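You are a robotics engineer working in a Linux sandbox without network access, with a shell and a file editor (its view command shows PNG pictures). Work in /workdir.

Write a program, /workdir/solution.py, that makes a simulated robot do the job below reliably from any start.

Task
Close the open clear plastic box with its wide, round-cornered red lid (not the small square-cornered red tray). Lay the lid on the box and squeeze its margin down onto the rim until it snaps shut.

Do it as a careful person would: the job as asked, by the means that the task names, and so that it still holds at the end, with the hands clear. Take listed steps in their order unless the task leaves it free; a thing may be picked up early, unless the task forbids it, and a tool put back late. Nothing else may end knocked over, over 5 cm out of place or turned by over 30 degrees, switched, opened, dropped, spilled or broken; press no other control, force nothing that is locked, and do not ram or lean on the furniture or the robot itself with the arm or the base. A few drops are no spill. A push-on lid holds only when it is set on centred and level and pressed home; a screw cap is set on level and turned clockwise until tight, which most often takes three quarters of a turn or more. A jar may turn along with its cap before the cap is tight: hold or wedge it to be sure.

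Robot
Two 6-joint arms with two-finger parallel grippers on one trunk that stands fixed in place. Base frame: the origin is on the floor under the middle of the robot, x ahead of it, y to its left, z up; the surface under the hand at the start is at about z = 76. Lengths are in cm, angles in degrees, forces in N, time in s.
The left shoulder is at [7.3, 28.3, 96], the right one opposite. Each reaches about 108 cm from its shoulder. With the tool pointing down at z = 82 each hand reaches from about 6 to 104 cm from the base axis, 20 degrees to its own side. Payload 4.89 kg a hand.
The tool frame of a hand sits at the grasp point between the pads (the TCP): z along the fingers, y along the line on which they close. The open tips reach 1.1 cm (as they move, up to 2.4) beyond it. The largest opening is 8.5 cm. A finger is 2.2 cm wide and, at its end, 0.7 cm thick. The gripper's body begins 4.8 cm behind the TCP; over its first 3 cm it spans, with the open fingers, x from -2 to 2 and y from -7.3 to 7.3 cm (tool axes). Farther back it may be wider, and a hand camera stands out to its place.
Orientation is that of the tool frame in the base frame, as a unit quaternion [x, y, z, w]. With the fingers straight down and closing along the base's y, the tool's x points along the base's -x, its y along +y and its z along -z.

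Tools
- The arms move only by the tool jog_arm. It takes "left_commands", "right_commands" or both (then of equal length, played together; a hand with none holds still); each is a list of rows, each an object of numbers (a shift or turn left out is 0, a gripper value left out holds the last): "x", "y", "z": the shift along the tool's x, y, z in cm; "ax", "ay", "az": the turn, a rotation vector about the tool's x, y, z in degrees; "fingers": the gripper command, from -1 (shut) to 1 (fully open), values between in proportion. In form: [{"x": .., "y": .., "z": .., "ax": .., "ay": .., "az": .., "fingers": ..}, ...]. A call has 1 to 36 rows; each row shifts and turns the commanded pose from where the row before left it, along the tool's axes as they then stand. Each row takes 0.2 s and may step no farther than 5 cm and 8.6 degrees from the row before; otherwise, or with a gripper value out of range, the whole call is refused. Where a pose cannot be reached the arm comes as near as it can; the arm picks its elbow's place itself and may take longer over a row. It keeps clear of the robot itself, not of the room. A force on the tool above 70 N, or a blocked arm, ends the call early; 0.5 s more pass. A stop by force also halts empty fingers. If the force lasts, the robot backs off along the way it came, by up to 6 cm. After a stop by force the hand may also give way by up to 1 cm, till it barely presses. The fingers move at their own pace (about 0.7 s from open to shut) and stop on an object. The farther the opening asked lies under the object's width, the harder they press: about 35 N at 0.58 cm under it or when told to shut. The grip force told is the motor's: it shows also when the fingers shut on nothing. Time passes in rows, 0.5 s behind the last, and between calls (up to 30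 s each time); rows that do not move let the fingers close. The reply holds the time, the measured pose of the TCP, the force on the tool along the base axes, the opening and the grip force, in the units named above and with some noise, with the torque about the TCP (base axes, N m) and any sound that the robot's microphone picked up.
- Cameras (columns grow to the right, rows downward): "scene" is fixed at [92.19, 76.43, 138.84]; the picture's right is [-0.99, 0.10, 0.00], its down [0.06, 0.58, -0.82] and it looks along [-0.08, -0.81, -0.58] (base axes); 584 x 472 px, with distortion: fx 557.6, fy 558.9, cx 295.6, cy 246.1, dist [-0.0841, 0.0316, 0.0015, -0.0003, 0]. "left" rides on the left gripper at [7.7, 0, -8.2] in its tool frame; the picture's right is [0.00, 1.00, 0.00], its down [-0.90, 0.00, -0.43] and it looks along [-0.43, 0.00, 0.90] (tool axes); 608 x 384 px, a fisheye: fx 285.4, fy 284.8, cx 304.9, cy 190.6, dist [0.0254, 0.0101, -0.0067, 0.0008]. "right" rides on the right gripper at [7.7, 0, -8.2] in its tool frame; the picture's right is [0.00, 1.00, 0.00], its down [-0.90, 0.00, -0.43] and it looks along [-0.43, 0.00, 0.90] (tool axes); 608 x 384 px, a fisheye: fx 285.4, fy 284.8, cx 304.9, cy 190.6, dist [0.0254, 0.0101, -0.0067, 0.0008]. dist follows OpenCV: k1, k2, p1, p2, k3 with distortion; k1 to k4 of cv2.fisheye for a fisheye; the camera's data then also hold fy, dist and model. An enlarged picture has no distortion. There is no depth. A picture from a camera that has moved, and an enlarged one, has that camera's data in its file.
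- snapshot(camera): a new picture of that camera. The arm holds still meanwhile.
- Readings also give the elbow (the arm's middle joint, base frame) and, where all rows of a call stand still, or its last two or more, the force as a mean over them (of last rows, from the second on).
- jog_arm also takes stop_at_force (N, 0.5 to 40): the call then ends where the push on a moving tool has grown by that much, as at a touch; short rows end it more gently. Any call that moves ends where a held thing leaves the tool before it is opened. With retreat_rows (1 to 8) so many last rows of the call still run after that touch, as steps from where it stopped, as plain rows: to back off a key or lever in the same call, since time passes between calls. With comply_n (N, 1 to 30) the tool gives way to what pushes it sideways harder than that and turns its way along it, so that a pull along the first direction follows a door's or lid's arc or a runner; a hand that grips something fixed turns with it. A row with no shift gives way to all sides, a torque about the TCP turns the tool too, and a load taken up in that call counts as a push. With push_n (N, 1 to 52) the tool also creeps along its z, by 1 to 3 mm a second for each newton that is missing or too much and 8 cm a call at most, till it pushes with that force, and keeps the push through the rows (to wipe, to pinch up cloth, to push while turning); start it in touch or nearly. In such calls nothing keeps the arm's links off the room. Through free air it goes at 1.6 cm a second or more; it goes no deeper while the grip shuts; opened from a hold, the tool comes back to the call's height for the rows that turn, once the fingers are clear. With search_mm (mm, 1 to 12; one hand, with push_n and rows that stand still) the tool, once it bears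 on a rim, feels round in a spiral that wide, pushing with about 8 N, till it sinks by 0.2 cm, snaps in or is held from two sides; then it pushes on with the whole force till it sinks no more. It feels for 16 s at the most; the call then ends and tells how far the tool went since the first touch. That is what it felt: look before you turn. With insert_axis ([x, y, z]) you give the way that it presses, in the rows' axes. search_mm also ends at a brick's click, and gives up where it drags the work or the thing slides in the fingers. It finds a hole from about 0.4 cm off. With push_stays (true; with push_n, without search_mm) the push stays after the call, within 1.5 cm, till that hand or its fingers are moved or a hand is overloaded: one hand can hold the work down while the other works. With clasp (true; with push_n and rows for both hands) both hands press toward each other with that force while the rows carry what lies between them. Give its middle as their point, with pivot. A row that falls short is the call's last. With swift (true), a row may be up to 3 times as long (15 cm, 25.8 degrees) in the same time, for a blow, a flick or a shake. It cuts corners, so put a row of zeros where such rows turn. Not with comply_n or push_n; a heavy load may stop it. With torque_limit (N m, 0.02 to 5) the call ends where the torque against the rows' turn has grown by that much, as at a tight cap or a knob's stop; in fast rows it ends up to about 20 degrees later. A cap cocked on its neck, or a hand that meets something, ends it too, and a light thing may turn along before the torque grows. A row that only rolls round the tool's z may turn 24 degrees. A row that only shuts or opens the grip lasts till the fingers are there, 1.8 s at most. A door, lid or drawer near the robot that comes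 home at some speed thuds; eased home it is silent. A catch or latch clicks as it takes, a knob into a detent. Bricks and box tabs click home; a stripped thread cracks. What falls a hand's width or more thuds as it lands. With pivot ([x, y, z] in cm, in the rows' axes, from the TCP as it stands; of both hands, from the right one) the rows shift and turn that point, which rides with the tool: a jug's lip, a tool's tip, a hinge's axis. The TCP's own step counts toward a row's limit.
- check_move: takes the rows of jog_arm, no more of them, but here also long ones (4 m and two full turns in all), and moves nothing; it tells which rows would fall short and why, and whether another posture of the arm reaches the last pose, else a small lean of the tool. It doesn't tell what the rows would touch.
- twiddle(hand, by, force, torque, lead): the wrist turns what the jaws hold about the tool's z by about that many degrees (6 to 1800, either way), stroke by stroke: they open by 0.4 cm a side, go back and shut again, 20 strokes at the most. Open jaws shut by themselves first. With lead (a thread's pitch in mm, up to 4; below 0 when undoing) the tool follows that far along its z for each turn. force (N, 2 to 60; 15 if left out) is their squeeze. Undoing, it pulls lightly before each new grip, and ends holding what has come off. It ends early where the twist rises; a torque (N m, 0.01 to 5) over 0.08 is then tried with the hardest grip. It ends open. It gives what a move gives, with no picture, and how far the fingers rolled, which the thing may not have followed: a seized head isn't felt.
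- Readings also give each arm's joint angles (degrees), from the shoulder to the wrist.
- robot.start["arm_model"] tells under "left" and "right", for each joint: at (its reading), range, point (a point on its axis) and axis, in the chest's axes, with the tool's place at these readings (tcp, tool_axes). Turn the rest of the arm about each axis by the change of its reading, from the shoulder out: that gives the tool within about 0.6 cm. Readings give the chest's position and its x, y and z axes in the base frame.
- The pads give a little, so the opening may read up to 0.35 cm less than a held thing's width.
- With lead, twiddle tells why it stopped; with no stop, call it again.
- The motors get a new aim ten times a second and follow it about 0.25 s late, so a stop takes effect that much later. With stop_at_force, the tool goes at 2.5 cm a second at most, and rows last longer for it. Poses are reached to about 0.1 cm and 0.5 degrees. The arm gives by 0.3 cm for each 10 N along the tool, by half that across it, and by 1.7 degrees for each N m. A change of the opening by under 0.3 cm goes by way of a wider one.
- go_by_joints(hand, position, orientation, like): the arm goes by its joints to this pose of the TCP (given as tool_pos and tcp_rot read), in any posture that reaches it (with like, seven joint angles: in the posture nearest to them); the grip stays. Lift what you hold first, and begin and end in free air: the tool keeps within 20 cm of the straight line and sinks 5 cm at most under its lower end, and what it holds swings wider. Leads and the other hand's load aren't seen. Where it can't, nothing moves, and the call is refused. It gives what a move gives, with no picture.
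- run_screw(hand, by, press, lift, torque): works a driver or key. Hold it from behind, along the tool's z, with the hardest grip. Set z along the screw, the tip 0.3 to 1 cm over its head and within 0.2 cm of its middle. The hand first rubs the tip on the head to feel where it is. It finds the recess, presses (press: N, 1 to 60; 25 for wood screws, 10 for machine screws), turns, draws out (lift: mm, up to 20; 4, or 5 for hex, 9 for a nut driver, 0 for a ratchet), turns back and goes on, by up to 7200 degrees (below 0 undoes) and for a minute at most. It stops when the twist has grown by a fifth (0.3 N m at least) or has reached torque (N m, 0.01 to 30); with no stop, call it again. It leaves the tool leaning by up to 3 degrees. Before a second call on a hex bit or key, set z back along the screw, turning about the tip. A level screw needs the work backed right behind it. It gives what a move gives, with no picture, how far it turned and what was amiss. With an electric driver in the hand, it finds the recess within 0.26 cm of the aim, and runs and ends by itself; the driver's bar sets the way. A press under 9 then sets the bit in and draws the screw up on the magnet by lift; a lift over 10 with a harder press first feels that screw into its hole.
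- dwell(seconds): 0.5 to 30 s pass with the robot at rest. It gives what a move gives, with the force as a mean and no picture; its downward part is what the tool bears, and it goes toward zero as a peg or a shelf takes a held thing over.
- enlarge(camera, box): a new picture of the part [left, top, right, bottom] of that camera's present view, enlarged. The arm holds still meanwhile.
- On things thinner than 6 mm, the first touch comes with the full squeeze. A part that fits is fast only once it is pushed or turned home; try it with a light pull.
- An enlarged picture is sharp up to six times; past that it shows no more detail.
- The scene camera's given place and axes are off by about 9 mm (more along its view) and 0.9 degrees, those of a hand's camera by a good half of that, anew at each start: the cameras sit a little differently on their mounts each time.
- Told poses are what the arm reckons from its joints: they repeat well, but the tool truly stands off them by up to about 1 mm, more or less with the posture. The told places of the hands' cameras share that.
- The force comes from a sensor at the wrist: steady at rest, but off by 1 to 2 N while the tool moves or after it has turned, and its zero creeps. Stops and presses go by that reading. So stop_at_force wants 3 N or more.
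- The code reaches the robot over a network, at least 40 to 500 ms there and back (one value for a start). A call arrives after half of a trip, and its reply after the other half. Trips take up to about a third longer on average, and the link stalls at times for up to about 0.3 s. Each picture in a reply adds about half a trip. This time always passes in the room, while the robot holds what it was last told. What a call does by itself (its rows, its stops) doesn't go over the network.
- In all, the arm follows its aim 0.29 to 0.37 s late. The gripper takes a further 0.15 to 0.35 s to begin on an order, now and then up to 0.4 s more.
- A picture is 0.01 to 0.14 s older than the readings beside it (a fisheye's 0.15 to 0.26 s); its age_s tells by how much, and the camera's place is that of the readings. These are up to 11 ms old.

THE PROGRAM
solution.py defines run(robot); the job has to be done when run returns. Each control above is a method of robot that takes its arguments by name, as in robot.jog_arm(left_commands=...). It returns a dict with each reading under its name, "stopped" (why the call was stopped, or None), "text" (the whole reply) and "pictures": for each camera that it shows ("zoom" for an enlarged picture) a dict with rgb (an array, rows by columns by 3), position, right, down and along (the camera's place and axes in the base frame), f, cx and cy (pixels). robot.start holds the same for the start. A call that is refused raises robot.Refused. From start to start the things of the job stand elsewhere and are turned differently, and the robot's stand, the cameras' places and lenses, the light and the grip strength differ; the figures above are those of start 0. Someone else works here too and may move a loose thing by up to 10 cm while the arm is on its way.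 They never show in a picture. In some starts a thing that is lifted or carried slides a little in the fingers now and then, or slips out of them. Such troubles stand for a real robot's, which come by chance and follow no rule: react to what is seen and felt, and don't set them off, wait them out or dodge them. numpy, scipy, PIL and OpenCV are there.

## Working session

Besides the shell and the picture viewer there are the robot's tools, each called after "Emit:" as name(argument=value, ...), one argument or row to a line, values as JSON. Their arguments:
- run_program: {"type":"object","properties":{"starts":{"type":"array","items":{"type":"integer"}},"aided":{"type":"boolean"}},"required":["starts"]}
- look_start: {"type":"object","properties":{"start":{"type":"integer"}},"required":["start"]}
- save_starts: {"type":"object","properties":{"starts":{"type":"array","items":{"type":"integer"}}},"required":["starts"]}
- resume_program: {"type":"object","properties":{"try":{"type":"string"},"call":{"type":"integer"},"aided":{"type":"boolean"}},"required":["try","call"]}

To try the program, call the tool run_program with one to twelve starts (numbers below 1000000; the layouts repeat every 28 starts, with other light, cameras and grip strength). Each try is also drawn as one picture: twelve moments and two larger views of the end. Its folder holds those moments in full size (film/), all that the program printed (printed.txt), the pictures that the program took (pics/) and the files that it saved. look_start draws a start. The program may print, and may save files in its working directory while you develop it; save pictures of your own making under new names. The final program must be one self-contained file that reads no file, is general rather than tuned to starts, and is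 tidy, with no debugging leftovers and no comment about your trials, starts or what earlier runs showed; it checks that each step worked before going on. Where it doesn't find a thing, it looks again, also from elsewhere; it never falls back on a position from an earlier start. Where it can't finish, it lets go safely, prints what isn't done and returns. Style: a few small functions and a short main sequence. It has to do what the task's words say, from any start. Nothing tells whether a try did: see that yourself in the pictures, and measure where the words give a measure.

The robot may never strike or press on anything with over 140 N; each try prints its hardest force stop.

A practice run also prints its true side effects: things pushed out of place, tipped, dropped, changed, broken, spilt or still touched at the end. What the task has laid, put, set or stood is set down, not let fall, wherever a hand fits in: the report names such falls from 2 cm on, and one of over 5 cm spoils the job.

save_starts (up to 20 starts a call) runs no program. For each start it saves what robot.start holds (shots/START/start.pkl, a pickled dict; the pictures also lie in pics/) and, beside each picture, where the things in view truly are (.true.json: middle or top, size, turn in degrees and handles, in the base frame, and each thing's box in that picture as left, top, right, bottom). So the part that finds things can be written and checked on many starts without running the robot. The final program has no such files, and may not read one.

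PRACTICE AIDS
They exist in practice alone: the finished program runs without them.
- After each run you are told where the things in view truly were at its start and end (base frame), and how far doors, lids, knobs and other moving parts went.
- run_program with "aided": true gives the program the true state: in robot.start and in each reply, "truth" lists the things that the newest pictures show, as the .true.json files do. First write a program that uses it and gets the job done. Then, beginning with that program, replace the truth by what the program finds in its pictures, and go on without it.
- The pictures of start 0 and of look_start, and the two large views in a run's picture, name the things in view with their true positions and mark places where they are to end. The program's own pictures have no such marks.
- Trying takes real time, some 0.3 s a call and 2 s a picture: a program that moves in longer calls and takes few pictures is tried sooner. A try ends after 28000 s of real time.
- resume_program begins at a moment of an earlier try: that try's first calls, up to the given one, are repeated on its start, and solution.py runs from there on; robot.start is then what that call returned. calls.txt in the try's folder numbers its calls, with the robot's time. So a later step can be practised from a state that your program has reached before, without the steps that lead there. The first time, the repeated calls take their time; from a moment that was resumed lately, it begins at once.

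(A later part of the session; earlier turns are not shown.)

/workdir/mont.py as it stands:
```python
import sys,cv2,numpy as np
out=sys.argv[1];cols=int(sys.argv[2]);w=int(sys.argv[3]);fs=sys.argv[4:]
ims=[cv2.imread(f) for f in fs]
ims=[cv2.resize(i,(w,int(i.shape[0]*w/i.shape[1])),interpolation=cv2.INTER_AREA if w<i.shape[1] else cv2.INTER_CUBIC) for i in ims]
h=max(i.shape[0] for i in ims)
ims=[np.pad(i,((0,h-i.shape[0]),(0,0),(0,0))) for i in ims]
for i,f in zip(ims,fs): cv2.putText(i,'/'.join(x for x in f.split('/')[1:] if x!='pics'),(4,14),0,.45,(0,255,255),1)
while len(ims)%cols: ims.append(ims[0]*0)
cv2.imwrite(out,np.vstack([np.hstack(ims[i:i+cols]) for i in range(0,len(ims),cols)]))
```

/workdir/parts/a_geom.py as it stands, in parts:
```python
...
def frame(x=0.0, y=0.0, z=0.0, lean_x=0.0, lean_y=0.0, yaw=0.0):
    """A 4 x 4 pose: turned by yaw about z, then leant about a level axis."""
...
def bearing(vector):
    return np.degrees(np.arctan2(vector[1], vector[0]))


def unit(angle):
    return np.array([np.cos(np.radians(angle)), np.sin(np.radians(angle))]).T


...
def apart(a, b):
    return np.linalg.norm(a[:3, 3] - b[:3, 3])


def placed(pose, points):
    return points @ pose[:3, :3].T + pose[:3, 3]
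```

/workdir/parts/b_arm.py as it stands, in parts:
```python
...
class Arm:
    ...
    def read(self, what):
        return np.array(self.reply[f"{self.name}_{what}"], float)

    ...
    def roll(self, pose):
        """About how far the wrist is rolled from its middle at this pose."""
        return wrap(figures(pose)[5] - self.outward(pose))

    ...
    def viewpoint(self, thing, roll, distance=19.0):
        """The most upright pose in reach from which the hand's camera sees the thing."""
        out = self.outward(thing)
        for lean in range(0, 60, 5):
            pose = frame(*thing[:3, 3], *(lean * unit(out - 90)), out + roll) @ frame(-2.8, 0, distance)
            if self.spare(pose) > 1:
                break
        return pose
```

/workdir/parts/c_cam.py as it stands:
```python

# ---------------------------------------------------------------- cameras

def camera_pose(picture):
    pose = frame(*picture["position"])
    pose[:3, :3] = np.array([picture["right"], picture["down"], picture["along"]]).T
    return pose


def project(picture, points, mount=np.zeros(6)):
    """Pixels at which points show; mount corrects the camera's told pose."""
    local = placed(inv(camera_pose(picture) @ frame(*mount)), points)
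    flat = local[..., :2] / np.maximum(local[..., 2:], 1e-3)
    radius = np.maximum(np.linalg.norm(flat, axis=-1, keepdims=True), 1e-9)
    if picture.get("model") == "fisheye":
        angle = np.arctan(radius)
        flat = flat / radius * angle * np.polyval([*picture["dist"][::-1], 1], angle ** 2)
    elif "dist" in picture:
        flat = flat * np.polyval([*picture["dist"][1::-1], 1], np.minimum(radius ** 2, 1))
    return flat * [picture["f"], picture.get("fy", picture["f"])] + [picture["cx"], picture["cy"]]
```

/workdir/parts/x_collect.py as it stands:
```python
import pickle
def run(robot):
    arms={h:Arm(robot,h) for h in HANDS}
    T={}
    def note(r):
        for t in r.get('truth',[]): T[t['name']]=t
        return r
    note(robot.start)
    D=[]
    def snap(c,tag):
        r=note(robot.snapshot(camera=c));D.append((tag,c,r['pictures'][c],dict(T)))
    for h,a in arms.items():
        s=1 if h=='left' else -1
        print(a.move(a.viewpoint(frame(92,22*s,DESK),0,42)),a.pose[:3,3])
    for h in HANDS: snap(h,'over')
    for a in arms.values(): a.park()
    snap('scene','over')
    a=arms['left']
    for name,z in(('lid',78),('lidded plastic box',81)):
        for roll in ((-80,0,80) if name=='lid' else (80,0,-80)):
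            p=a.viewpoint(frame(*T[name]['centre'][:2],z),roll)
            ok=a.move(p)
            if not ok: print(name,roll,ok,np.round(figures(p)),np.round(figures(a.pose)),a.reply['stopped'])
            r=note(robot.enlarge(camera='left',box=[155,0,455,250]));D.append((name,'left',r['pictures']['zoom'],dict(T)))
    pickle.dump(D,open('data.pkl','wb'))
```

View /workdir/my/m.png

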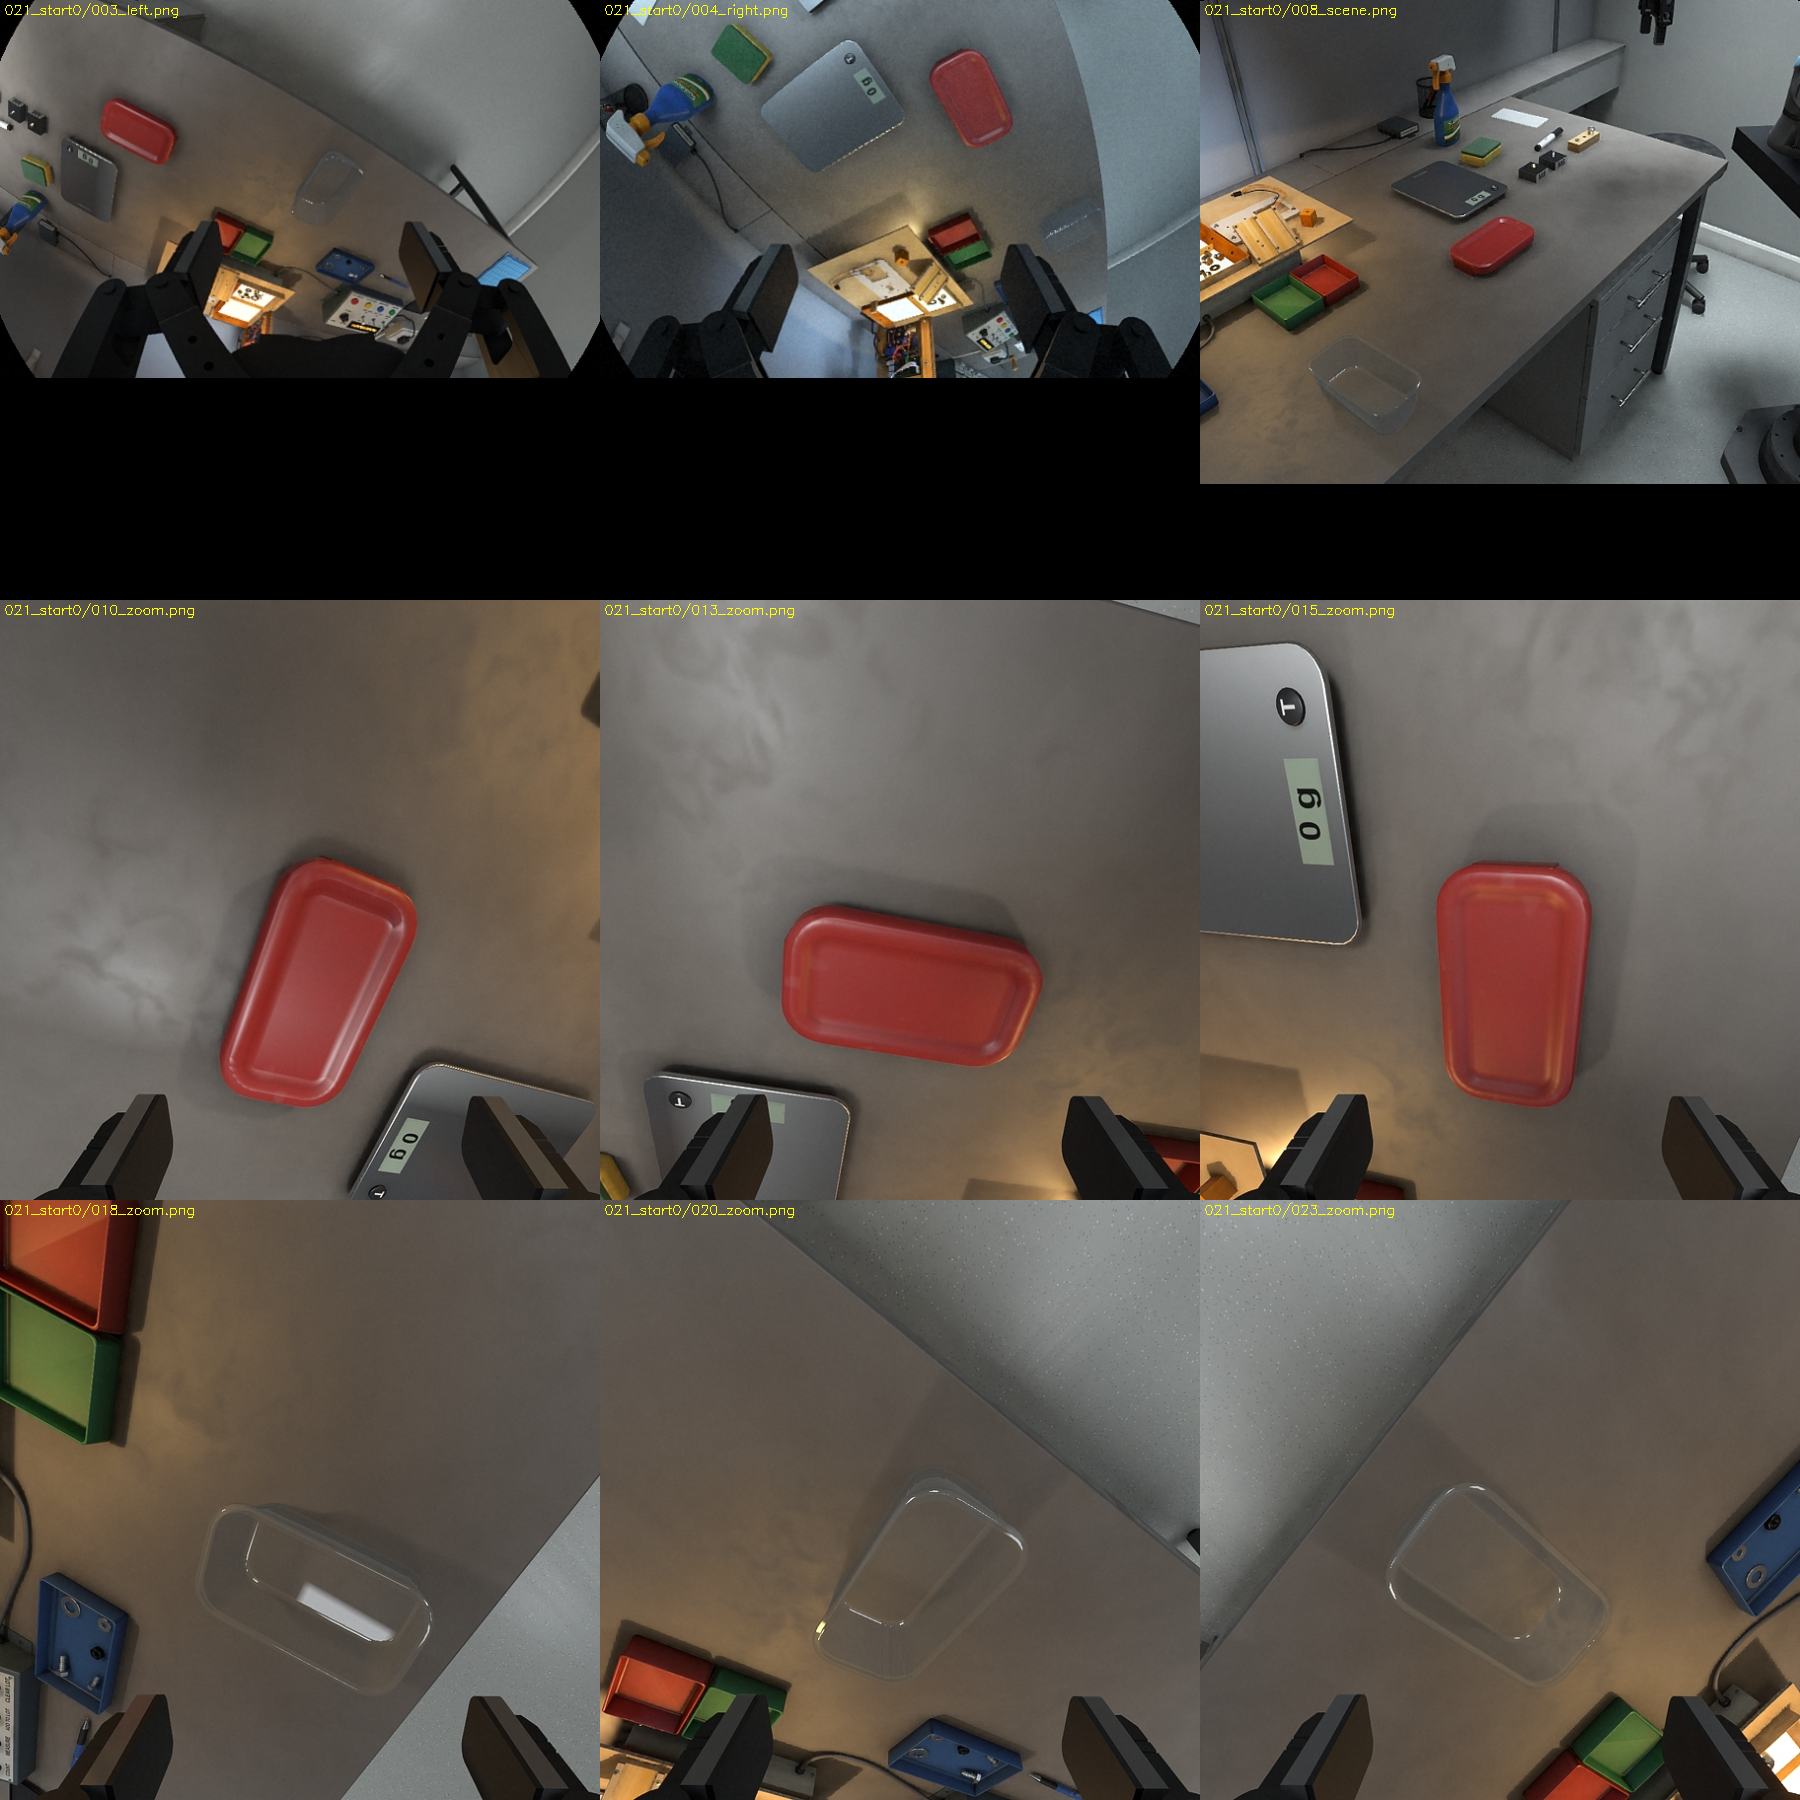

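```bash
cd /workdir && sed -i 's/box=\[155,0,455,250\]/box=[195,10,415,220]/; s/^    pickle.dump/    a.park();pickle.dump/; s/print(a.move(a.viewpoint(frame(92,22\*s,DESK),0,42)),a.pose\[:3,3\])/a.move(a.viewpoint(frame(92,22*s,DESK),0,42))/' parts/x_collect.py && cat parts/a_geom.py parts/b_arm.py parts/c_cam.py parts/x_collect.py > solution.py
```

```text
(no output)
```

Emit:
run_program(
  starts=[1,3,7,9,11,14,15,26,39,49],
  aided=true,
)

```text
start 1: the program ran to its end; ended at 33 s after 20 calls; force stops 0; side effects: none; picture: runs/022_start1/film.png
truly, at the start (base frame, cm): lidded plastic box middle [96.0, 8.9, 79.0], turned -174.0 degrees; lid middle [84.9, -11.3, 77.8], turned -135.0 degrees; brass hex nut middle [72.8, -40.3, 78.5], turned -133.0 degrees; flat digital scale tare button middle [82.7, -32.4, 77.9], slid to -0.0 (shut 0.0, open 0.2); M8 thread gauge middle [72.8, -40.3, 77.7], turned -133.0 degrees; M6 thread gauge middle [67.2, -45.9, 77.7], turned -136.0 degrees; flat digital scale middle [92.6, -34.6, 76.9], turned -135.0 degrees
truly, at the end (base frame, cm): lidded plastic box middle [96.0, 8.9, 79.0], turned -174.0 degrees; thin hex bolt middle [59.6, -53.5, 77.8], turned -135.0 degrees; thick hex bolt middle [54.9, -58.2, 78.2], turned -135.0 degrees; beech bolt stand middle [57.3, -55.9, 77.2], turned -135.0 degrees; M6 thread gauge middle [67.2, -45.9, 77.7], turned -136.0 degrees; brass hex nut middle [72.8, -40.3, 78.5], turned -133.0 degrees; marker pen middle [65.8, -58.7, 76.9], turned -127.0 degrees; M8 thread gauge middle [72.8, -40.3, 77.7], turned -133.0 degrees
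truly, parts that move: flat digital scale tare button slides from 0 (shut) to 2 (open) mm: -0 at the start, -0 to -0 on the way, -0 at the end; glass cleaner bottle trigger turns from 0 (shut) to 20 (open) degrees: -0 at the start, -0 to -0 on the way, -0 at the end

start 3: the program ran to its end; ended at 41 s after 20 calls; force stops 0; side effects: none; picture: runs/022_start3/film.png
truly, at the start (base frame, cm): lidded plastic box middle [84.1, 6.2, 79.0], turned 51.0 degrees; brass hex nut middle [72.8, -40.3, 78.5], turned -133.0 degrees; M8 thread gauge middle [72.8, -40.3, 77.7], turned -133.0 degrees; flat digital scale tare button middle [82.7, -32.4, 77.9], slid to -0.0 (shut 0.0, open 0.2); M6 thread gauge middle [67.2, -45.9, 77.7], turned -136.0 degrees; lid middle [84.9, -11.3, 77.8], turned -135.0 degrees; thin hex bolt middle [59.6, -53.5, 77.8], turned -135.0 degrees; beech bolt stand middle [57.3, -55.9, 77.2], turned -135.0 degrees; flat digital scale middle [92.6, -34.6, 76.9], turned -135.0 degrees; thick hex bolt middle [54.9, -58.2, 78.2], turned -135.0 degrees; marker pen middle [65.8, -58.7, 76.9], turned -127.0 degrees; bench sponge middle [84.2, -51.6, 77.6]
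truly, at the end (base frame, cm): lidded plastic box middle [84.1, 6.2, 79.0], turned 51.0 degrees; thin hex bolt middle [59.6, -53.5, 77.8], turned -135.0 degrees; thick hex bolt middle [54.9, -58.2, 78.2], turned -135.0 degrees; beech bolt stand middle [57.3, -55.9, 77.2], turned -135.0 degrees; M6 thread gauge middle [67.2, -45.9, 77.7], turned -136.0 degrees; brass hex nut middle [72.8, -40.3, 78.5], turned -133.0 degrees; M8 thread gauge middle [72.8, -40.3, 77.7], turned -133.0 degrees; marker pen middle [65.8, -58.7, 76.9], turned -127.0 degrees
truly, parts that move: flat digital scale tare button slides from 0 (shut) to 2 (open) mm: -0 at the start, -0 to -0 on the way, -0 at the end; glass cleaner bottle trigger turns from 0 (shut) to 20 (open) degrees: -0 at the start, -0 to -0 on the way, -0 at the end

start 7: the program ran to its end; ended at 37 s after 20 calls; force stops 0; side effects: none; picture: runs/022_start7/film.png
truly, at the start (base frame, cm): lidded plastic box middle [102.7, 27.5, 79.0], turned -76.0 degrees; lid middle [81.3, -7.8, 77.8], turned -135.0 degrees; brass hex nut middle [69.3, -36.8, 78.5], turned -133.0 degrees; flat digital scale tare button middle [79.1, -28.9, 77.9], slid to -0.0 (shut 0.0, open 0.2); M8 thread gauge middle [69.3, -36.8, 77.7], turned -133.0 degrees
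truly, at the end (base frame, cm): lidded plastic box middle [102.7, 27.5, 79.0], turned -76.0 degrees; thick hex bolt middle [51.4, -54.7, 78.2], turned -135.0 degrees; beech bolt stand middle [53.7, -52.3, 77.2], turned -135.0 degrees; M6 thread gauge middle [63.6, -42.4, 77.7], turned -136.0 degrees; brass hex nut middle [69.3, -36.8, 78.5], turned -133.0 degrees; marker pen middle [62.2, -55.1, 76.9], turned -127.0 degrees; M8 thread gauge middle [69.3, -36.8, 77.7], turned -133.0 degrees
truly, parts that move: flat digital scale tare button slides from 0 (shut) to 2 (open) mm: -0 at the start, -0 to -0 on the way, -0 at the end; glass cleaner bottle trigger turns from 0 (shut) to 20 (open) degrees: -0 at the start, -0 to -0 on the way, -0 at the end

start 9: the program ran to its end; ended at 36 s after 20 calls; force stops 0; side effects: none; picture: runs/022_start9/film.png
truly, at the start (base frame, cm): lidded plastic box middle [99.1, -2.5, 79.0], turned 49.0 degrees; brass hex nut middle [69.3, -43.8, 78.5], turned -133.0 degrees; M8 thread gauge middle [69.3, -43.8, 77.7], turned -133.0 degrees; flat digital scale tare button middle [79.1, -36.0, 77.9], slid to -0.0 (shut 0.0, open 0.2); M6 thread gauge middle [63.6, -49.5, 77.7], turned -136.0 degrees; lid middle [81.3, -14.8, 77.8], turned -135.0 degrees; thin hex bolt middle [56.1, -57.0, 77.8], turned -135.0 degrees; beech bolt stand middle [53.8, -59.4, 77.2], turned -135.0 degrees; flat digital scale middle [89.1, -38.2, 76.9], turned -135.0 degrees; thick hex bolt middle [51.4, -61.7, 78.2], turned -135.0 degrees; bench sponge middle [80.6, -55.1, 77.6]; marker pen middle [62.2, -62.2, 76.9], turned -127.0 degrees
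truly, at the end (base frame, cm): lidded plastic box middle [99.1, -2.5, 79.0], turned 49.0 degrees; thin hex bolt middle [56.1, -57.0, 77.8], turned -135.0 degrees; M6 thread gauge middle [63.6, -49.5, 77.7], turned -136.0 degrees; thick hex bolt middle [51.4, -61.7, 78.2], turned -135.0 degrees; beech bolt stand middle [53.8, -59.4, 77.2], turned -135.0 degrees; brass hex nut middle [69.3, -43.8, 78.5], turned -133.0 degrees; M8 thread gauge middle [69.3, -43.8, 77.7], turned -133.0 degrees; marker pen middle [62.2, -62.2, 76.9], turned -127.0 degrees; flat digital scale tare button middle [79.1, -36.0, 77.9], slid to -0.0 (shut 0.0, open 0.2)
truly, parts that move: flat digital scale tare button slides from 0 (shut) to 2 (open) mm: -0 at the start, -0 to -0 on the way, -0 at the end

start 11: the program ran to its end; ended at 35 s after 20 calls; force stops 0; side effects: none; picture: runs/022_start11/film.png
truly, at the start (base frame, cm): lidded plastic box middle [107.8, 24.7, 79.0], turned 27.0 degrees; lid middle [81.3, -7.8, 77.8], turned -135.0 degrees; brass hex nut middle [69.3, -36.8, 78.5], turned -133.0 degrees; M8 thread gauge middle [69.3, -36.8, 77.7], turned -133.0 degrees; flat digital scale tare button middle [79.1, -28.9, 77.9], slid to -0.0 (shut 0.0, open 0.2); M6 thread gauge middle [63.6, -42.4, 77.7], turned -136.0 degrees
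truly, at the end (base frame, cm): lidded plastic box middle [107.8, 24.7, 79.0], turned 27.0 degrees; thin hex bolt middle [56.1, -50.0, 77.8], turned -135.0 degrees; thick hex bolt middle [51.4, -54.7, 78.2], turned -135.0 degrees; beech bolt stand middle [53.7, -52.3, 77.2], turned -135.0 degrees; M6 thread gauge middle [63.6, -42.4, 77.7], turned -136.0 degrees; marker pen middle [62.2, -55.1, 76.9], turned -127.0 degrees; brass hex nut middle [69.3, -36.8, 78.5], turned -133.0 degrees; M8 thread gauge middle [69.3, -36.8, 77.7], turned -133.0 degrees; bench sponge middle [80.6, -48.1, 77.6]
truly, parts that move: flat digital scale tare button slides from 0 (shut) to 2 (open) mm: -0 at the start, -0 to -0 on the way, -0 at the end; glass cleaner bottle trigger turns from 0 (shut) to 20 (open) degrees: -0 at the start, -0 to -0 on the way, -0 at the end

start 14: the program ran to its end; ended at 34 s after 20 calls; force stops 0; side effects: none; picture: runs/022_start14/film.png
truly, at the start (base frame, cm): lidded plastic box middle [108.1, 29.8, 79.0], turned -177.0 degrees; brass hex nut middle [72.8, -33.2, 78.5], turned -133.0 degrees; M8 thread gauge middle [72.8, -33.2, 77.7], turned -133.0 degrees; flat digital scale tare button middle [82.7, -25.4, 77.9], slid to -0.0 (shut 0.0, open 0.2); M6 thread gauge middle [67.2, -38.9, 77.7], turned -136.0 degrees; lid middle [84.9, -4.2, 77.8], turned -135.0 degrees; thin hex bolt middle [59.6, -46.4, 77.8], turned -135.0 degrees; beech bolt stand middle [57.3, -48.8, 77.2], turned -135.0 degrees; flat digital scale middle [92.6, -27.6, 76.9], turned -135.0 degrees; thick hex bolt middle [54.9, -51.1, 78.2], turned -135.0 degrees; bench sponge middle [84.2, -44.5, 77.6]; marker pen middle [65.8,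 -51.6, 76.9], turned -127.0 degrees
truly, at the end (base frame, cm): lidded plastic box middle [108.1, 29.8, 79.0], turned -177.0 degrees; thick hex bolt middle [54.9, -51.1, 78.2], turned -135.0 degrees; thin hex bolt middle [59.6, -46.4, 77.8], turned -135.0 degrees; beech bolt stand middle [57.3, -48.8, 77.2], turned -135.0 degrees; M6 thread gauge middle [67.2, -38.9, 77.7], turned -136.0 degrees; marker pen middle [65.8, -51.6, 76.9], turned -127.0 degrees; brass hex nut middle [72.8, -33.2, 78.5], turned -133.0 degrees; M8 thread gauge middle [72.8, -33.2, 77.7], turned -133.0 degrees
truly, parts that move: flat digital scale tare button slides from 0 (shut) to 2 (open) mm: -0 at the start, -0 to -0 on the way, -0 at the end; glass cleaner bottle trigger turns from 0 (shut) to 20 (open) degrees: -0 at the start, -0 to -0 on the way, -0 at the end

start 15: the program ran to its end; ended at 32 s after 20 calls; force stops 0; side effects: none; picture: runs/022_start15/film.png
truly, at the start (base frame, cm): lidded plastic box middle [104.4, 13.6, 79.0], turned 130.0 degrees; brass hex nut middle [69.3, -36.8, 78.5], turned -133.0 degrees; M8 thread gauge middle [69.3, -36.8, 77.7], turned -133.0 degrees; lid middle [81.3, -7.8, 77.8], turned -135.0 degrees; flat digital scale tare button middle [79.1, -28.9, 77.9], slid to -0.0 (shut 0.0, open 0.2); M6 thread gauge middle [63.6, -42.4, 77.7], turned -136.0 degrees
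truly, at the end (base frame, cm): lidded plastic box middle [104.4, 13.6, 79.0], turned 130.0 degrees; thin hex bolt middle [56.1, -50.0, 77.8], turned -135.0 degrees; thick hex bolt middle [51.4, -54.7, 78.2], turned -135.0 degrees; beech bolt stand middle [53.7, -52.3, 77.2], turned -135.0 degrees; M6 thread gauge middle [63.6, -42.4, 77.7], turned -136.0 degrees; brass hex nut middle [69.3, -36.8, 78.5], turned -133.0 degrees; marker pen middle [62.2, -55.2, 76.9], turned -127.0 degrees; M8 thread gauge middle [69.3, -36.8, 77.7], turned -133.0 degrees; bench sponge middle [80.6, -48.1, 77.6]
truly, parts that move: flat digital scale tare button slides from 0 (shut) to 2 (open) mm: -0 at the start, -0 to -0 on the way, -0 at the end; glass cleaner bottle trigger turns from 0 (shut) to 20 (open) degrees: -0 at the start, -0 to -0 on the way, -0 at the end

start 26: the program ran to its end; ended at 36 s after 20 calls; force stops 0; side effects: none; picture: runs/022_start26/film.png
truly, at the start (base frame, cm): lidded plastic box middle [74.4, 28.2, 79.0], turned 54.0 degrees; lid middle [78.0, -33.0, 77.8], turned -90.0 degrees; black hex nut middle [87.0, 26.7, 76.7], turned -70.0 degrees; thin hex bolt middle [86.6, 30.8, 76.8], turned -12.0 degrees; undersize washer middle [86.9, 22.8, 76.5], turned -90.0 degrees; blue goods tray middle [89.0, 27.0, 77.1], turned -90.0 degrees; long hex bolt middle [91.0, 31.0, 76.9], turned 10.0 degrees; large washer middle [91.0, 23.0, 76.5], turned -90.0 degrees; pen middle [87.5, 45.0, 76.5], turned -94.0 degrees
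truly, at the end (base frame, cm): lidded plastic box middle [74.4, 28.2, 79.0], turned 54.0 degrees; lid middle [78.0, -33.0, 77.8], turned -90.0 degrees
truly, parts that move: clear lot key slides from 0 (shut) to 4 (open) mm: -0 at the start, -0 to -0 on the way, -0 at the end; field knob turns from -35 (shut) to 35 (open) degrees: -35 at the start, -35 to -35 on the way, -35 at the end; add to lot key slides from 0 (shut) to 4 (open) mm: -0 at the start, -0 to -0 on the way, -0 at the end; top lamp switch turns from -22 (shut) to 22 (open) degrees: 22 at the start, 22 to 22 on the way, 22 at the end; flat digital scale tare button slides from 0 (shut) to 2 (open) mm: -0 at the start, -0 to -0 on the way, -0 at the end; measure key slides from 0 (shut) to 4 (open) mm: -0 at the start, -0 to -0 on the way, -0 at the end; back light switch turns from -22 (shut) to 22 (open) degrees: 22 at the start, 22 to 22 on the way, 22 at the end; count key slides from 0 (shut) to 4 (open) mm: -0 at the start, -0 to -0 on the way, -0 at the end

start 39: the program ran to its end; ended at 43 s after 20 calls; force stops 0; side effects: none; picture: runs/022_start39/film.png
truly, at the start (base frame, cm): lidded plastic box middle [107.8, 24.7, 79.0], turned 27.0 degrees; brass hex nut middle [69.3, -36.8, 78.5], turned -133.0 degrees; flat digital scale tare button middle [79.1, -28.9, 77.9], slid to -0.0 (shut 0.0, open 0.2); M8 thread gauge middle [69.3, -36.8, 77.7], turned -133.0 degrees; lid middle [81.3, -7.8, 77.8], turned -135.0 degrees; M6 thread gauge middle [63.6, -42.4, 77.7], turned -136.0 degrees; flat digital scale middle [89.1, -31.1, 76.9], turned -135.0 degrees; thin hex bolt middle [56.1, -50.0, 77.8], turned -135.0 degrees
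truly, at the end (base frame, cm): lidded plastic box middle [107.8, 24.7, 79.0], turned 27.0 degrees; thin hex bolt middle [56.1, -50.0, 77.8], turned -135.0 degrees; thick hex bolt middle [51.4, -54.7, 78.2], turned -135.0 degrees; beech bolt stand middle [53.7, -52.3, 77.2], turned -135.0 degrees; M6 thread gauge middle [63.6, -42.4, 77.7], turned -136.0 degrees; brass hex nut middle [69.3, -36.8, 78.5], turned -133.0 degrees; marker pen middle [62.2, -55.1, 76.9], turned -127.0 degrees; M8 thread gauge middle [69.3, -36.8, 77.7], turned -133.0 degrees
truly, parts that move: flat digital scale tare button slides from 0 (shut) to 2 (open) mm: -0 at the start, -0 to -0 on the way, -0 at the end; glass cleaner bottle trigger turns from 0 (shut) to 20 (open) degrees: -0 at the start, -0 to -0 on the way, -0 at the end

start 49: the program ran to its end; ended at 33 s after 20 calls; force stops 0; side effects: none; picture: runs/022_start49/film.png
truly, at the start (base frame, cm): lidded plastic box middle [93.0, -0.2, 79.0], turned -85.0 degrees; brass hex nut middle [69.3, -43.8, 78.5], turned -133.0 degrees; M8 thread gauge middle [69.3, -43.8, 77.7], turned -133.0 degrees; M6 thread gauge middle [63.6, -49.5, 77.7], turned -136.0 degrees; flat digital scale tare button middle [79.1, -36.0, 77.9], slid to -0.0 (shut 0.0, open 0.2); thin hex bolt middle [56.1, -57.0, 77.8], turned -135.0 degrees; lid middle [81.3, -14.8, 77.8], turned -135.0 degrees; beech bolt stand middle [53.8, -59.4, 77.2], turned -135.0 degrees; thick hex bolt middle [51.4, -61.7, 78.2], turned -135.0 degrees; flat digital scale middle [89.1, -38.2, 76.9], turned -135.0 degrees; marker pen middle [62.2, -62.2, 76.9], turned -127.0 degrees; bench sponge middle [80.6, -55.1, 77.6]
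truly, at the end (base frame, cm): lidded plastic box middle [93.0, -0.2, 79.0], turned -85.0 degrees; thin hex bolt middle [56.1, -57.0, 77.8], turned -135.0 degrees; M6 thread gauge middle [63.6, -49.5, 77.7], turned -136.0 degrees; thick hex bolt middle [51.4, -61.7, 78.2], turned -135.0 degrees; beech bolt stand middle [53.8, -59.4, 77.2], turned -135.0 degrees; brass hex nut middle [69.3, -43.8, 78.5], turned -133.0 degrees; M8 thread gauge middle [69.3, -43.8, 77.7], turned -133.0 degrees; marker pen middle [62.2, -62.2, 76.9], turned -127.0 degrees; flat digital scale tare button middle [79.1, -36.0, 77.9], slid to -0.0 (shut 0.0, open 0.2)
truly, parts that move: flat digital scale tare button slides from 0 (shut) to 2 (open) mm: -0 at the start, -0 to -0 on the way, -0 at the end
```

```bash
cd /workdir && cat > parts/d_lid.py <<'E'

# ---------------------------------------------------------------- seeing the lid

def ring(length, width, radius, z, count):
    """Evenly spaced points on a rectangle with round corners, and their outward bearings."""
    angles = np.concatenate([np.linspace(a, a + 90, 16) for a in (0, 90, 180, 270)])
    corners = np.repeat([[1, 1], [-1, 1], [-1, -1], [1, -1]], 16, 0) * (np.array([length, width]) / 2 - radius)
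    line = np.vstack([[length / 2, 0], corners + radius * unit(angles), [length / 2, 0]])
    way = np.r_[0, np.cumsum(np.linalg.norm(np.diff(line, axis=0), axis=1))]
    x, y, out = (np.interp(np.arange(count) * way[-1] / count, way, v) for v in (*line.T, np.r_[0, angles, 360]))
    return np.c_[x, y, np.full(count, z)], out


def lid_parts(a=0,b=0,c=0,d=0,e=0,f=0,g=0):
    return [np.vstack([ring(17.0 + a - 2 * inset, 9.8 + b - 2 * inset, 2.7 + c - inset, z, 90)[0]
                        for inset, z in ((0, -0.85+d), (0, 0.3+e), (0.15, 0.65+e), (0.5, 0.85))]),
             *(np.array([[end * x, y, z] for x in (8.5, 8.7+f) for y in (-2.5, 2.5) for z in (-1.85+g, 0.35)])
               for end in (-1, 1))]
LID_PARTS=lid_parts()

def red_outlines(picture):
    red, green, blue = cv2.split(cv2.GaussianBlur(picture["rgb"].astype(np.float32), (0, 0), 0.8))
    mask = (red - green > 0.25 * (red + green) + 3) & (abs(green - blue) < 0.45 * (red - green))
    found, _ = cv2.findContours(mask.astype(np.uint8), cv2.RETR_EXTERNAL, cv2.CHAIN_APPROX_NONE)
    return [line[:, 0] for line in found if cv2.contourArea(line) > 100]


def outside_lid(picture, pixels, lid, mount):
    """How far pixels lie outside the outline that the lid would show at this pose, in cm."""
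    distances = []
    for part in LID_PARTS:
        points = project(picture, placed(lid, part), mount)
        hull = points[cv2.convexHull(points.astype(np.float32), returnPoints=False)[:, 0]]
        normals = unit(bearing((np.roll(hull, -1, 0) - hull).T) - 90)
        distances.append((pixels @ normals.T - (hull * normals).sum(1)).max(1))
    return np.min(distances, 0) * apart(camera_pose(picture), lid) / picture["f"]

E
cat > dev.py <<'E'
import glob,pickle,time,sys
exec(''.join(open(f).read() for f in sorted(glob.glob('/workdir/parts/[a-w]_*.py'))))
np.set_printoptions(precision=2,suppress=True,linewidth=170)
BOX='lidded plastic box'
def tpose(t,z=None): return frame(*t['centre'][:2],z or t['centre'][2],yaw=t['yaw'])
def data(run='022'): return {int(f.split('start')[1].split('/')[0]):pickle.load(open(f,'rb')) for f in sorted(glob.glob(f'/workdir/runs/{run}_*/data.pkl'))}
E
cat > t2.py <<'E'
from dev import *
D=data()
V={}
for s,d in D.items():
    V[s]=[]
    for tag,c,p,T in d:
        if tag=='lid':
            o=max(red_outlines(p),key=cv2.contourArea);V[s].append((p,o[::5].astype(float)))
SIG=np.array([.3,.3,.3,.35,.35,.35])
def res(s,lid,m): return np.concatenate([outside_lid(p,o,lid,m) for p,o in V[s]])
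def fit(s,free):
    t=D[s][3][3]['lid'];L=tpose(t,77.85)
    f=lambda x:np.r_[res(s,L@frame(x[6],x[7],yaw=x[8]),x[:6])/.1,x[:6]/SIG*.5,x[6:8]/(50 if free else .03)]
    r=least_squares(f,np.zeros(9),loss='soft_l1',f_scale=.5)
    return r.x,np.sqrt(np.mean(r.fun[:-8]**2))*.1,L
if __name__=='__main__':
  for s in D:
    t0=time.time();x,e,L=fit(s,True);print(s,x,round(e,3),round(time.time()-t0,1))
    if s in(1,39):
      for i,(p,o) in enumerate(V[s]):
        im=p['rgb'][...,::-1].copy();d=outside_lid(p,o,L@frame(x[6],x[7],yaw=x[8]),x[:6])
        for part in LID_PARTS:
            cv2.polylines(im,[(cv2.convexHull(project(p,placed(L@frame(x[6],x[7],yaw=x[8]),part),x[:6]).astype(np.float32))*16).astype(np.int32)],True,(0,255,0),1,cv2.LINE_AA,4)
        for q in o.astype(int): im[q[1],q[0]]=255
        cv2.imwrite(f'my/f{s}_{i}.png',im)
E
python3 t2.py && python3 mont.py my/m.png 3 608 my/f1_?.png my/f39_?.png
```

```text
1 [-1.78 -3.03 -0.77 -5.37  3.05  0.31 -0.14  0.04  0.44] 0.471 0.6
11 [-0.32 -0.22  0.28 -0.56  0.03  0.03 -0.19  0.   -0.11] 0.349 1.8
14 [-0.73 -0.96 -0.13 -1.69  0.9   0.02 -0.04 -0.06 -0.1 ] 0.342 0.4
15 [ 0.23 -0.44 -0.26  0.17  0.26 -0.16 -0.01  0.14 -0.23] 0.465 4.1
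26 [-1.91  0.14  0.5   0.31  4.05 -6.36  0.25  0.2   8.07] 0.243 0.3
3 [-3.4  -2.17 -0.37 -3.88  6.58 -3.92  0.05 -0.12  5.72] 0.478 1.5
39 [-0.85  0.48 -1.22 -0.17  1.    0.14 -0.08  0.16  0.08] 0.179 0.4
49 [ 0.09 -0.46 -0.66  0.16  0.02  0.12 -0.13  0.23  0.1 ] 0.471 1.8
7 [-2.04 -3.18  0.52 -6.65  5.26 -1.26 -0.16  0.01  2.24] 0.566 1.7
9 [ 0.13  0.   -1.   -0.04  0.06  0.08 -0.08  0.09  0.05] 0.251 4.5
```

View /workdir/my/m.png

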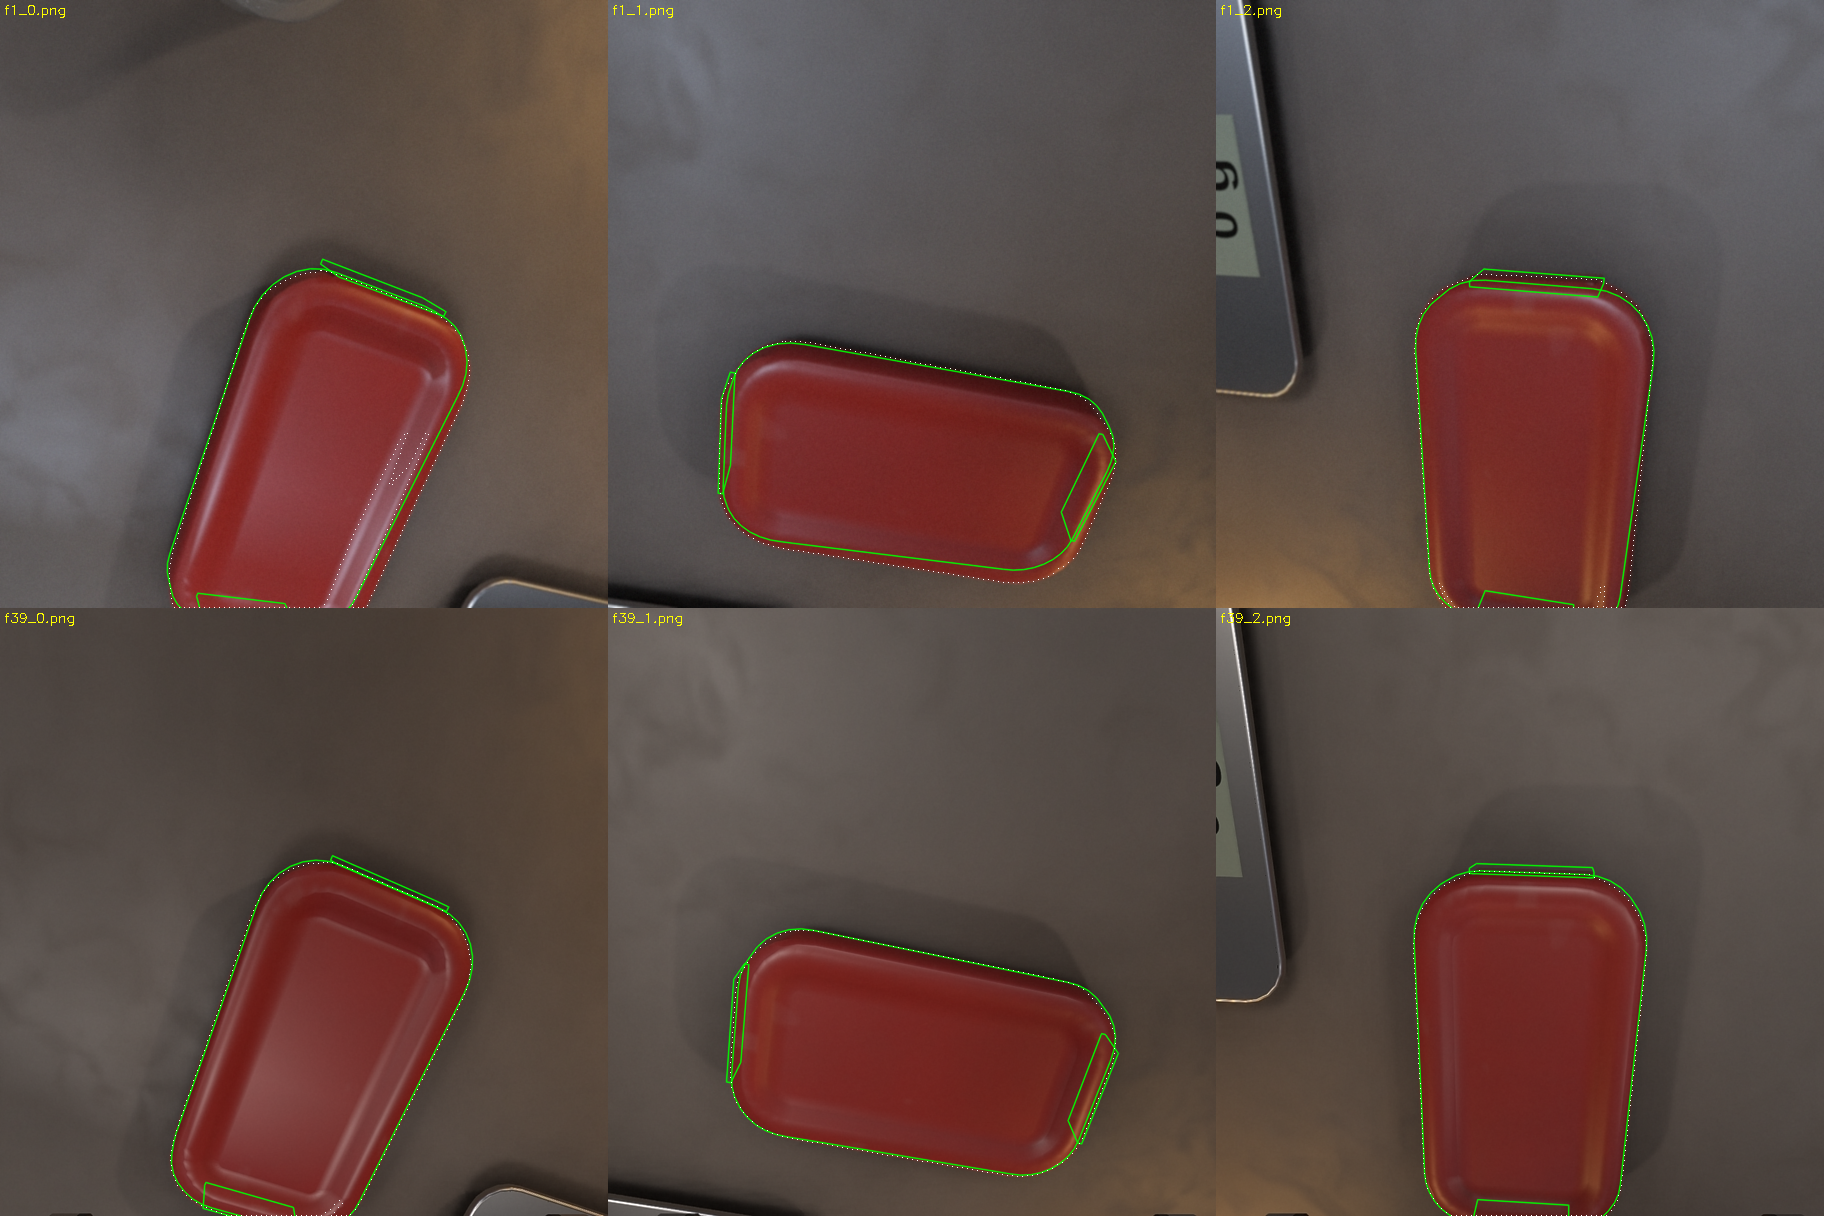

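```bash
cd /workdir && sed -i 's/frame(-2.8, 0, distance)/frame(2.8, 0, distance)/' parts/b_arm.py && cat > t2.py <<'E'
from dev import *
import dev
D=data()
V={}
for s,d in D.items():
    V[s]=[]
    for tag,c,p,T in d:
        if tag=='lid':
            o=max(red_outlines(p),key=cv2.contourArea);h=cv2.convexHull(o)
            o=o[::7].astype(float);o=o[[cv2.pointPolygonTest(h,tuple(q),True)<5 and q.min()>2 and q.max()<604 for q in o]]
            V[s].append((p,o))
SIG=np.array([.3,.3,.3,.35,.35,.35])
def res(s,lid,m): return np.concatenate([outside_lid(p,o,lid,m) for p,o in V[s]])
def fit(s,free,x0=np.zeros(9)):
    t=D[s][3][3]['lid'];L=tpose(t,77.85)
    f=lambda x:np.r_[res(s,L@frame(x[6],x[7],yaw=x[8]),x[:6])/.1,x[:6]/SIG*.5,x[6:8]/(50 if free else .05)]
    r=least_squares(f,x0,loss='soft_l1',f_scale=.5,ftol=1e-4,diff_step=None)
    return r.x,np.sqrt(np.mean(r.fun[:-8]**2))*.1,L
if __name__=='__main__':
  S=list(D);X={s:fit(s,False)[0] for s in S};Ls={s:tpose(D[s][3][3]['lid'],77.85) for s in S}
  def f(z):
    dev.LID_PARTS[:]=lid_parts(*z[:7]);out=[]
    for i,s in enumerate(S):
        x=z[7+9*i:16+9*i];out.append(np.r_[res(s,Ls[s]@frame(x[6],x[7],yaw=x[8]),x[:6])/.1,x[:6]/SIG*.5,x[6:8]/.05])
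    return out
  z=np.r_[np.zeros(7),np.concatenate([X[s] for s in S])];n=[len(o) for o in f(z)]
  sp=np.zeros((sum(n),len(z)));sp[:,:7]=1
  for i in range(len(S)): sp[sum(n[:i]):sum(n[:i+1]),7+9*i:16+9*i]=1
  r=least_squares(lambda z:np.concatenate(f(z)),z,loss='soft_l1',f_scale=.5,jac_sparsity=sp,max_nfev=60,x_scale='jac');print(r.x[:7]);f(r.x)
  for s in D:
    t0=time.time();x,e,L=fit(s,True);print(s,x,round(e,3),round(time.time()-t0,1))
    if s in(1,):
      for i,(p,o) in enumerate(V[s]):
        im=p['rgb'][...,::-1].copy()
        for part in LID_PARTS:
            cv2.polylines(im,[(cv2.convexHull(project(p,placed(L@frame(x[6],x[7],yaw=x[8]),part),x[:6]).astype(np.float32))*16).astype(np.int32)],True,(0,255,0),1,cv2.LINE_AA,4)
        for q in o.astype(int): im[q[1],q[0]]=255
        cv2.imwrite(f'my/f{s}_{i}.png',im[230:,90:530])
E
python3 t2.py && python3 mont.py my/m.png 3 608 my/f1_?.png
```

```text
[-0.23 -0.06  0.25 -0.04  0.08 -0.2   0.29]
1 [-0.07 -0.31 -0.01  0.09 -0.36 -0.41  0.04  0.13  0.42] 0.032 0.1
11 [-0.37 -0.09  0.7  -0.19  0.14 -0.07 -0.21 -0.01  0.13] 0.037 0.3
14 [-0.43 -0.16  0.35 -0.03  0.25  0.47 -0.05 -0.05 -0.44] 0.032 0.4
15 [-0.01 -0.35  0.16  0.47  0.71  0.11 -0.02  0.11 -0.15] 0.04 0.3
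26 [-0.15 -0.18  0.94 -0.18  0.08  0.14  0.16  0.17  0.26] 0.036 0.3
3 [-0.02 -0.22  0.17  0.01 -0.32 -0.99  0.2  -0.01  0.45] 0.029 0.3
39 [-0.37  0.53 -0.87  0.06  0.15 -0.05 -0.07  0.13  0.01] 0.028 0.3
49 [ 0.15 -0.63 -0.18 -0.03 -0.14  0.75 -0.13  0.2  -0.44] 0.049 0.5
7 [ 0.35 -0.04  1.41 -0.09  0.11  0.03  0.03  0.1  -0.12] 0.136 0.3
9 [-0.04 -0.01 -0.58  0.1   0.38  0.06 -0.09  0.07  0.24] 0.032 0.3
```

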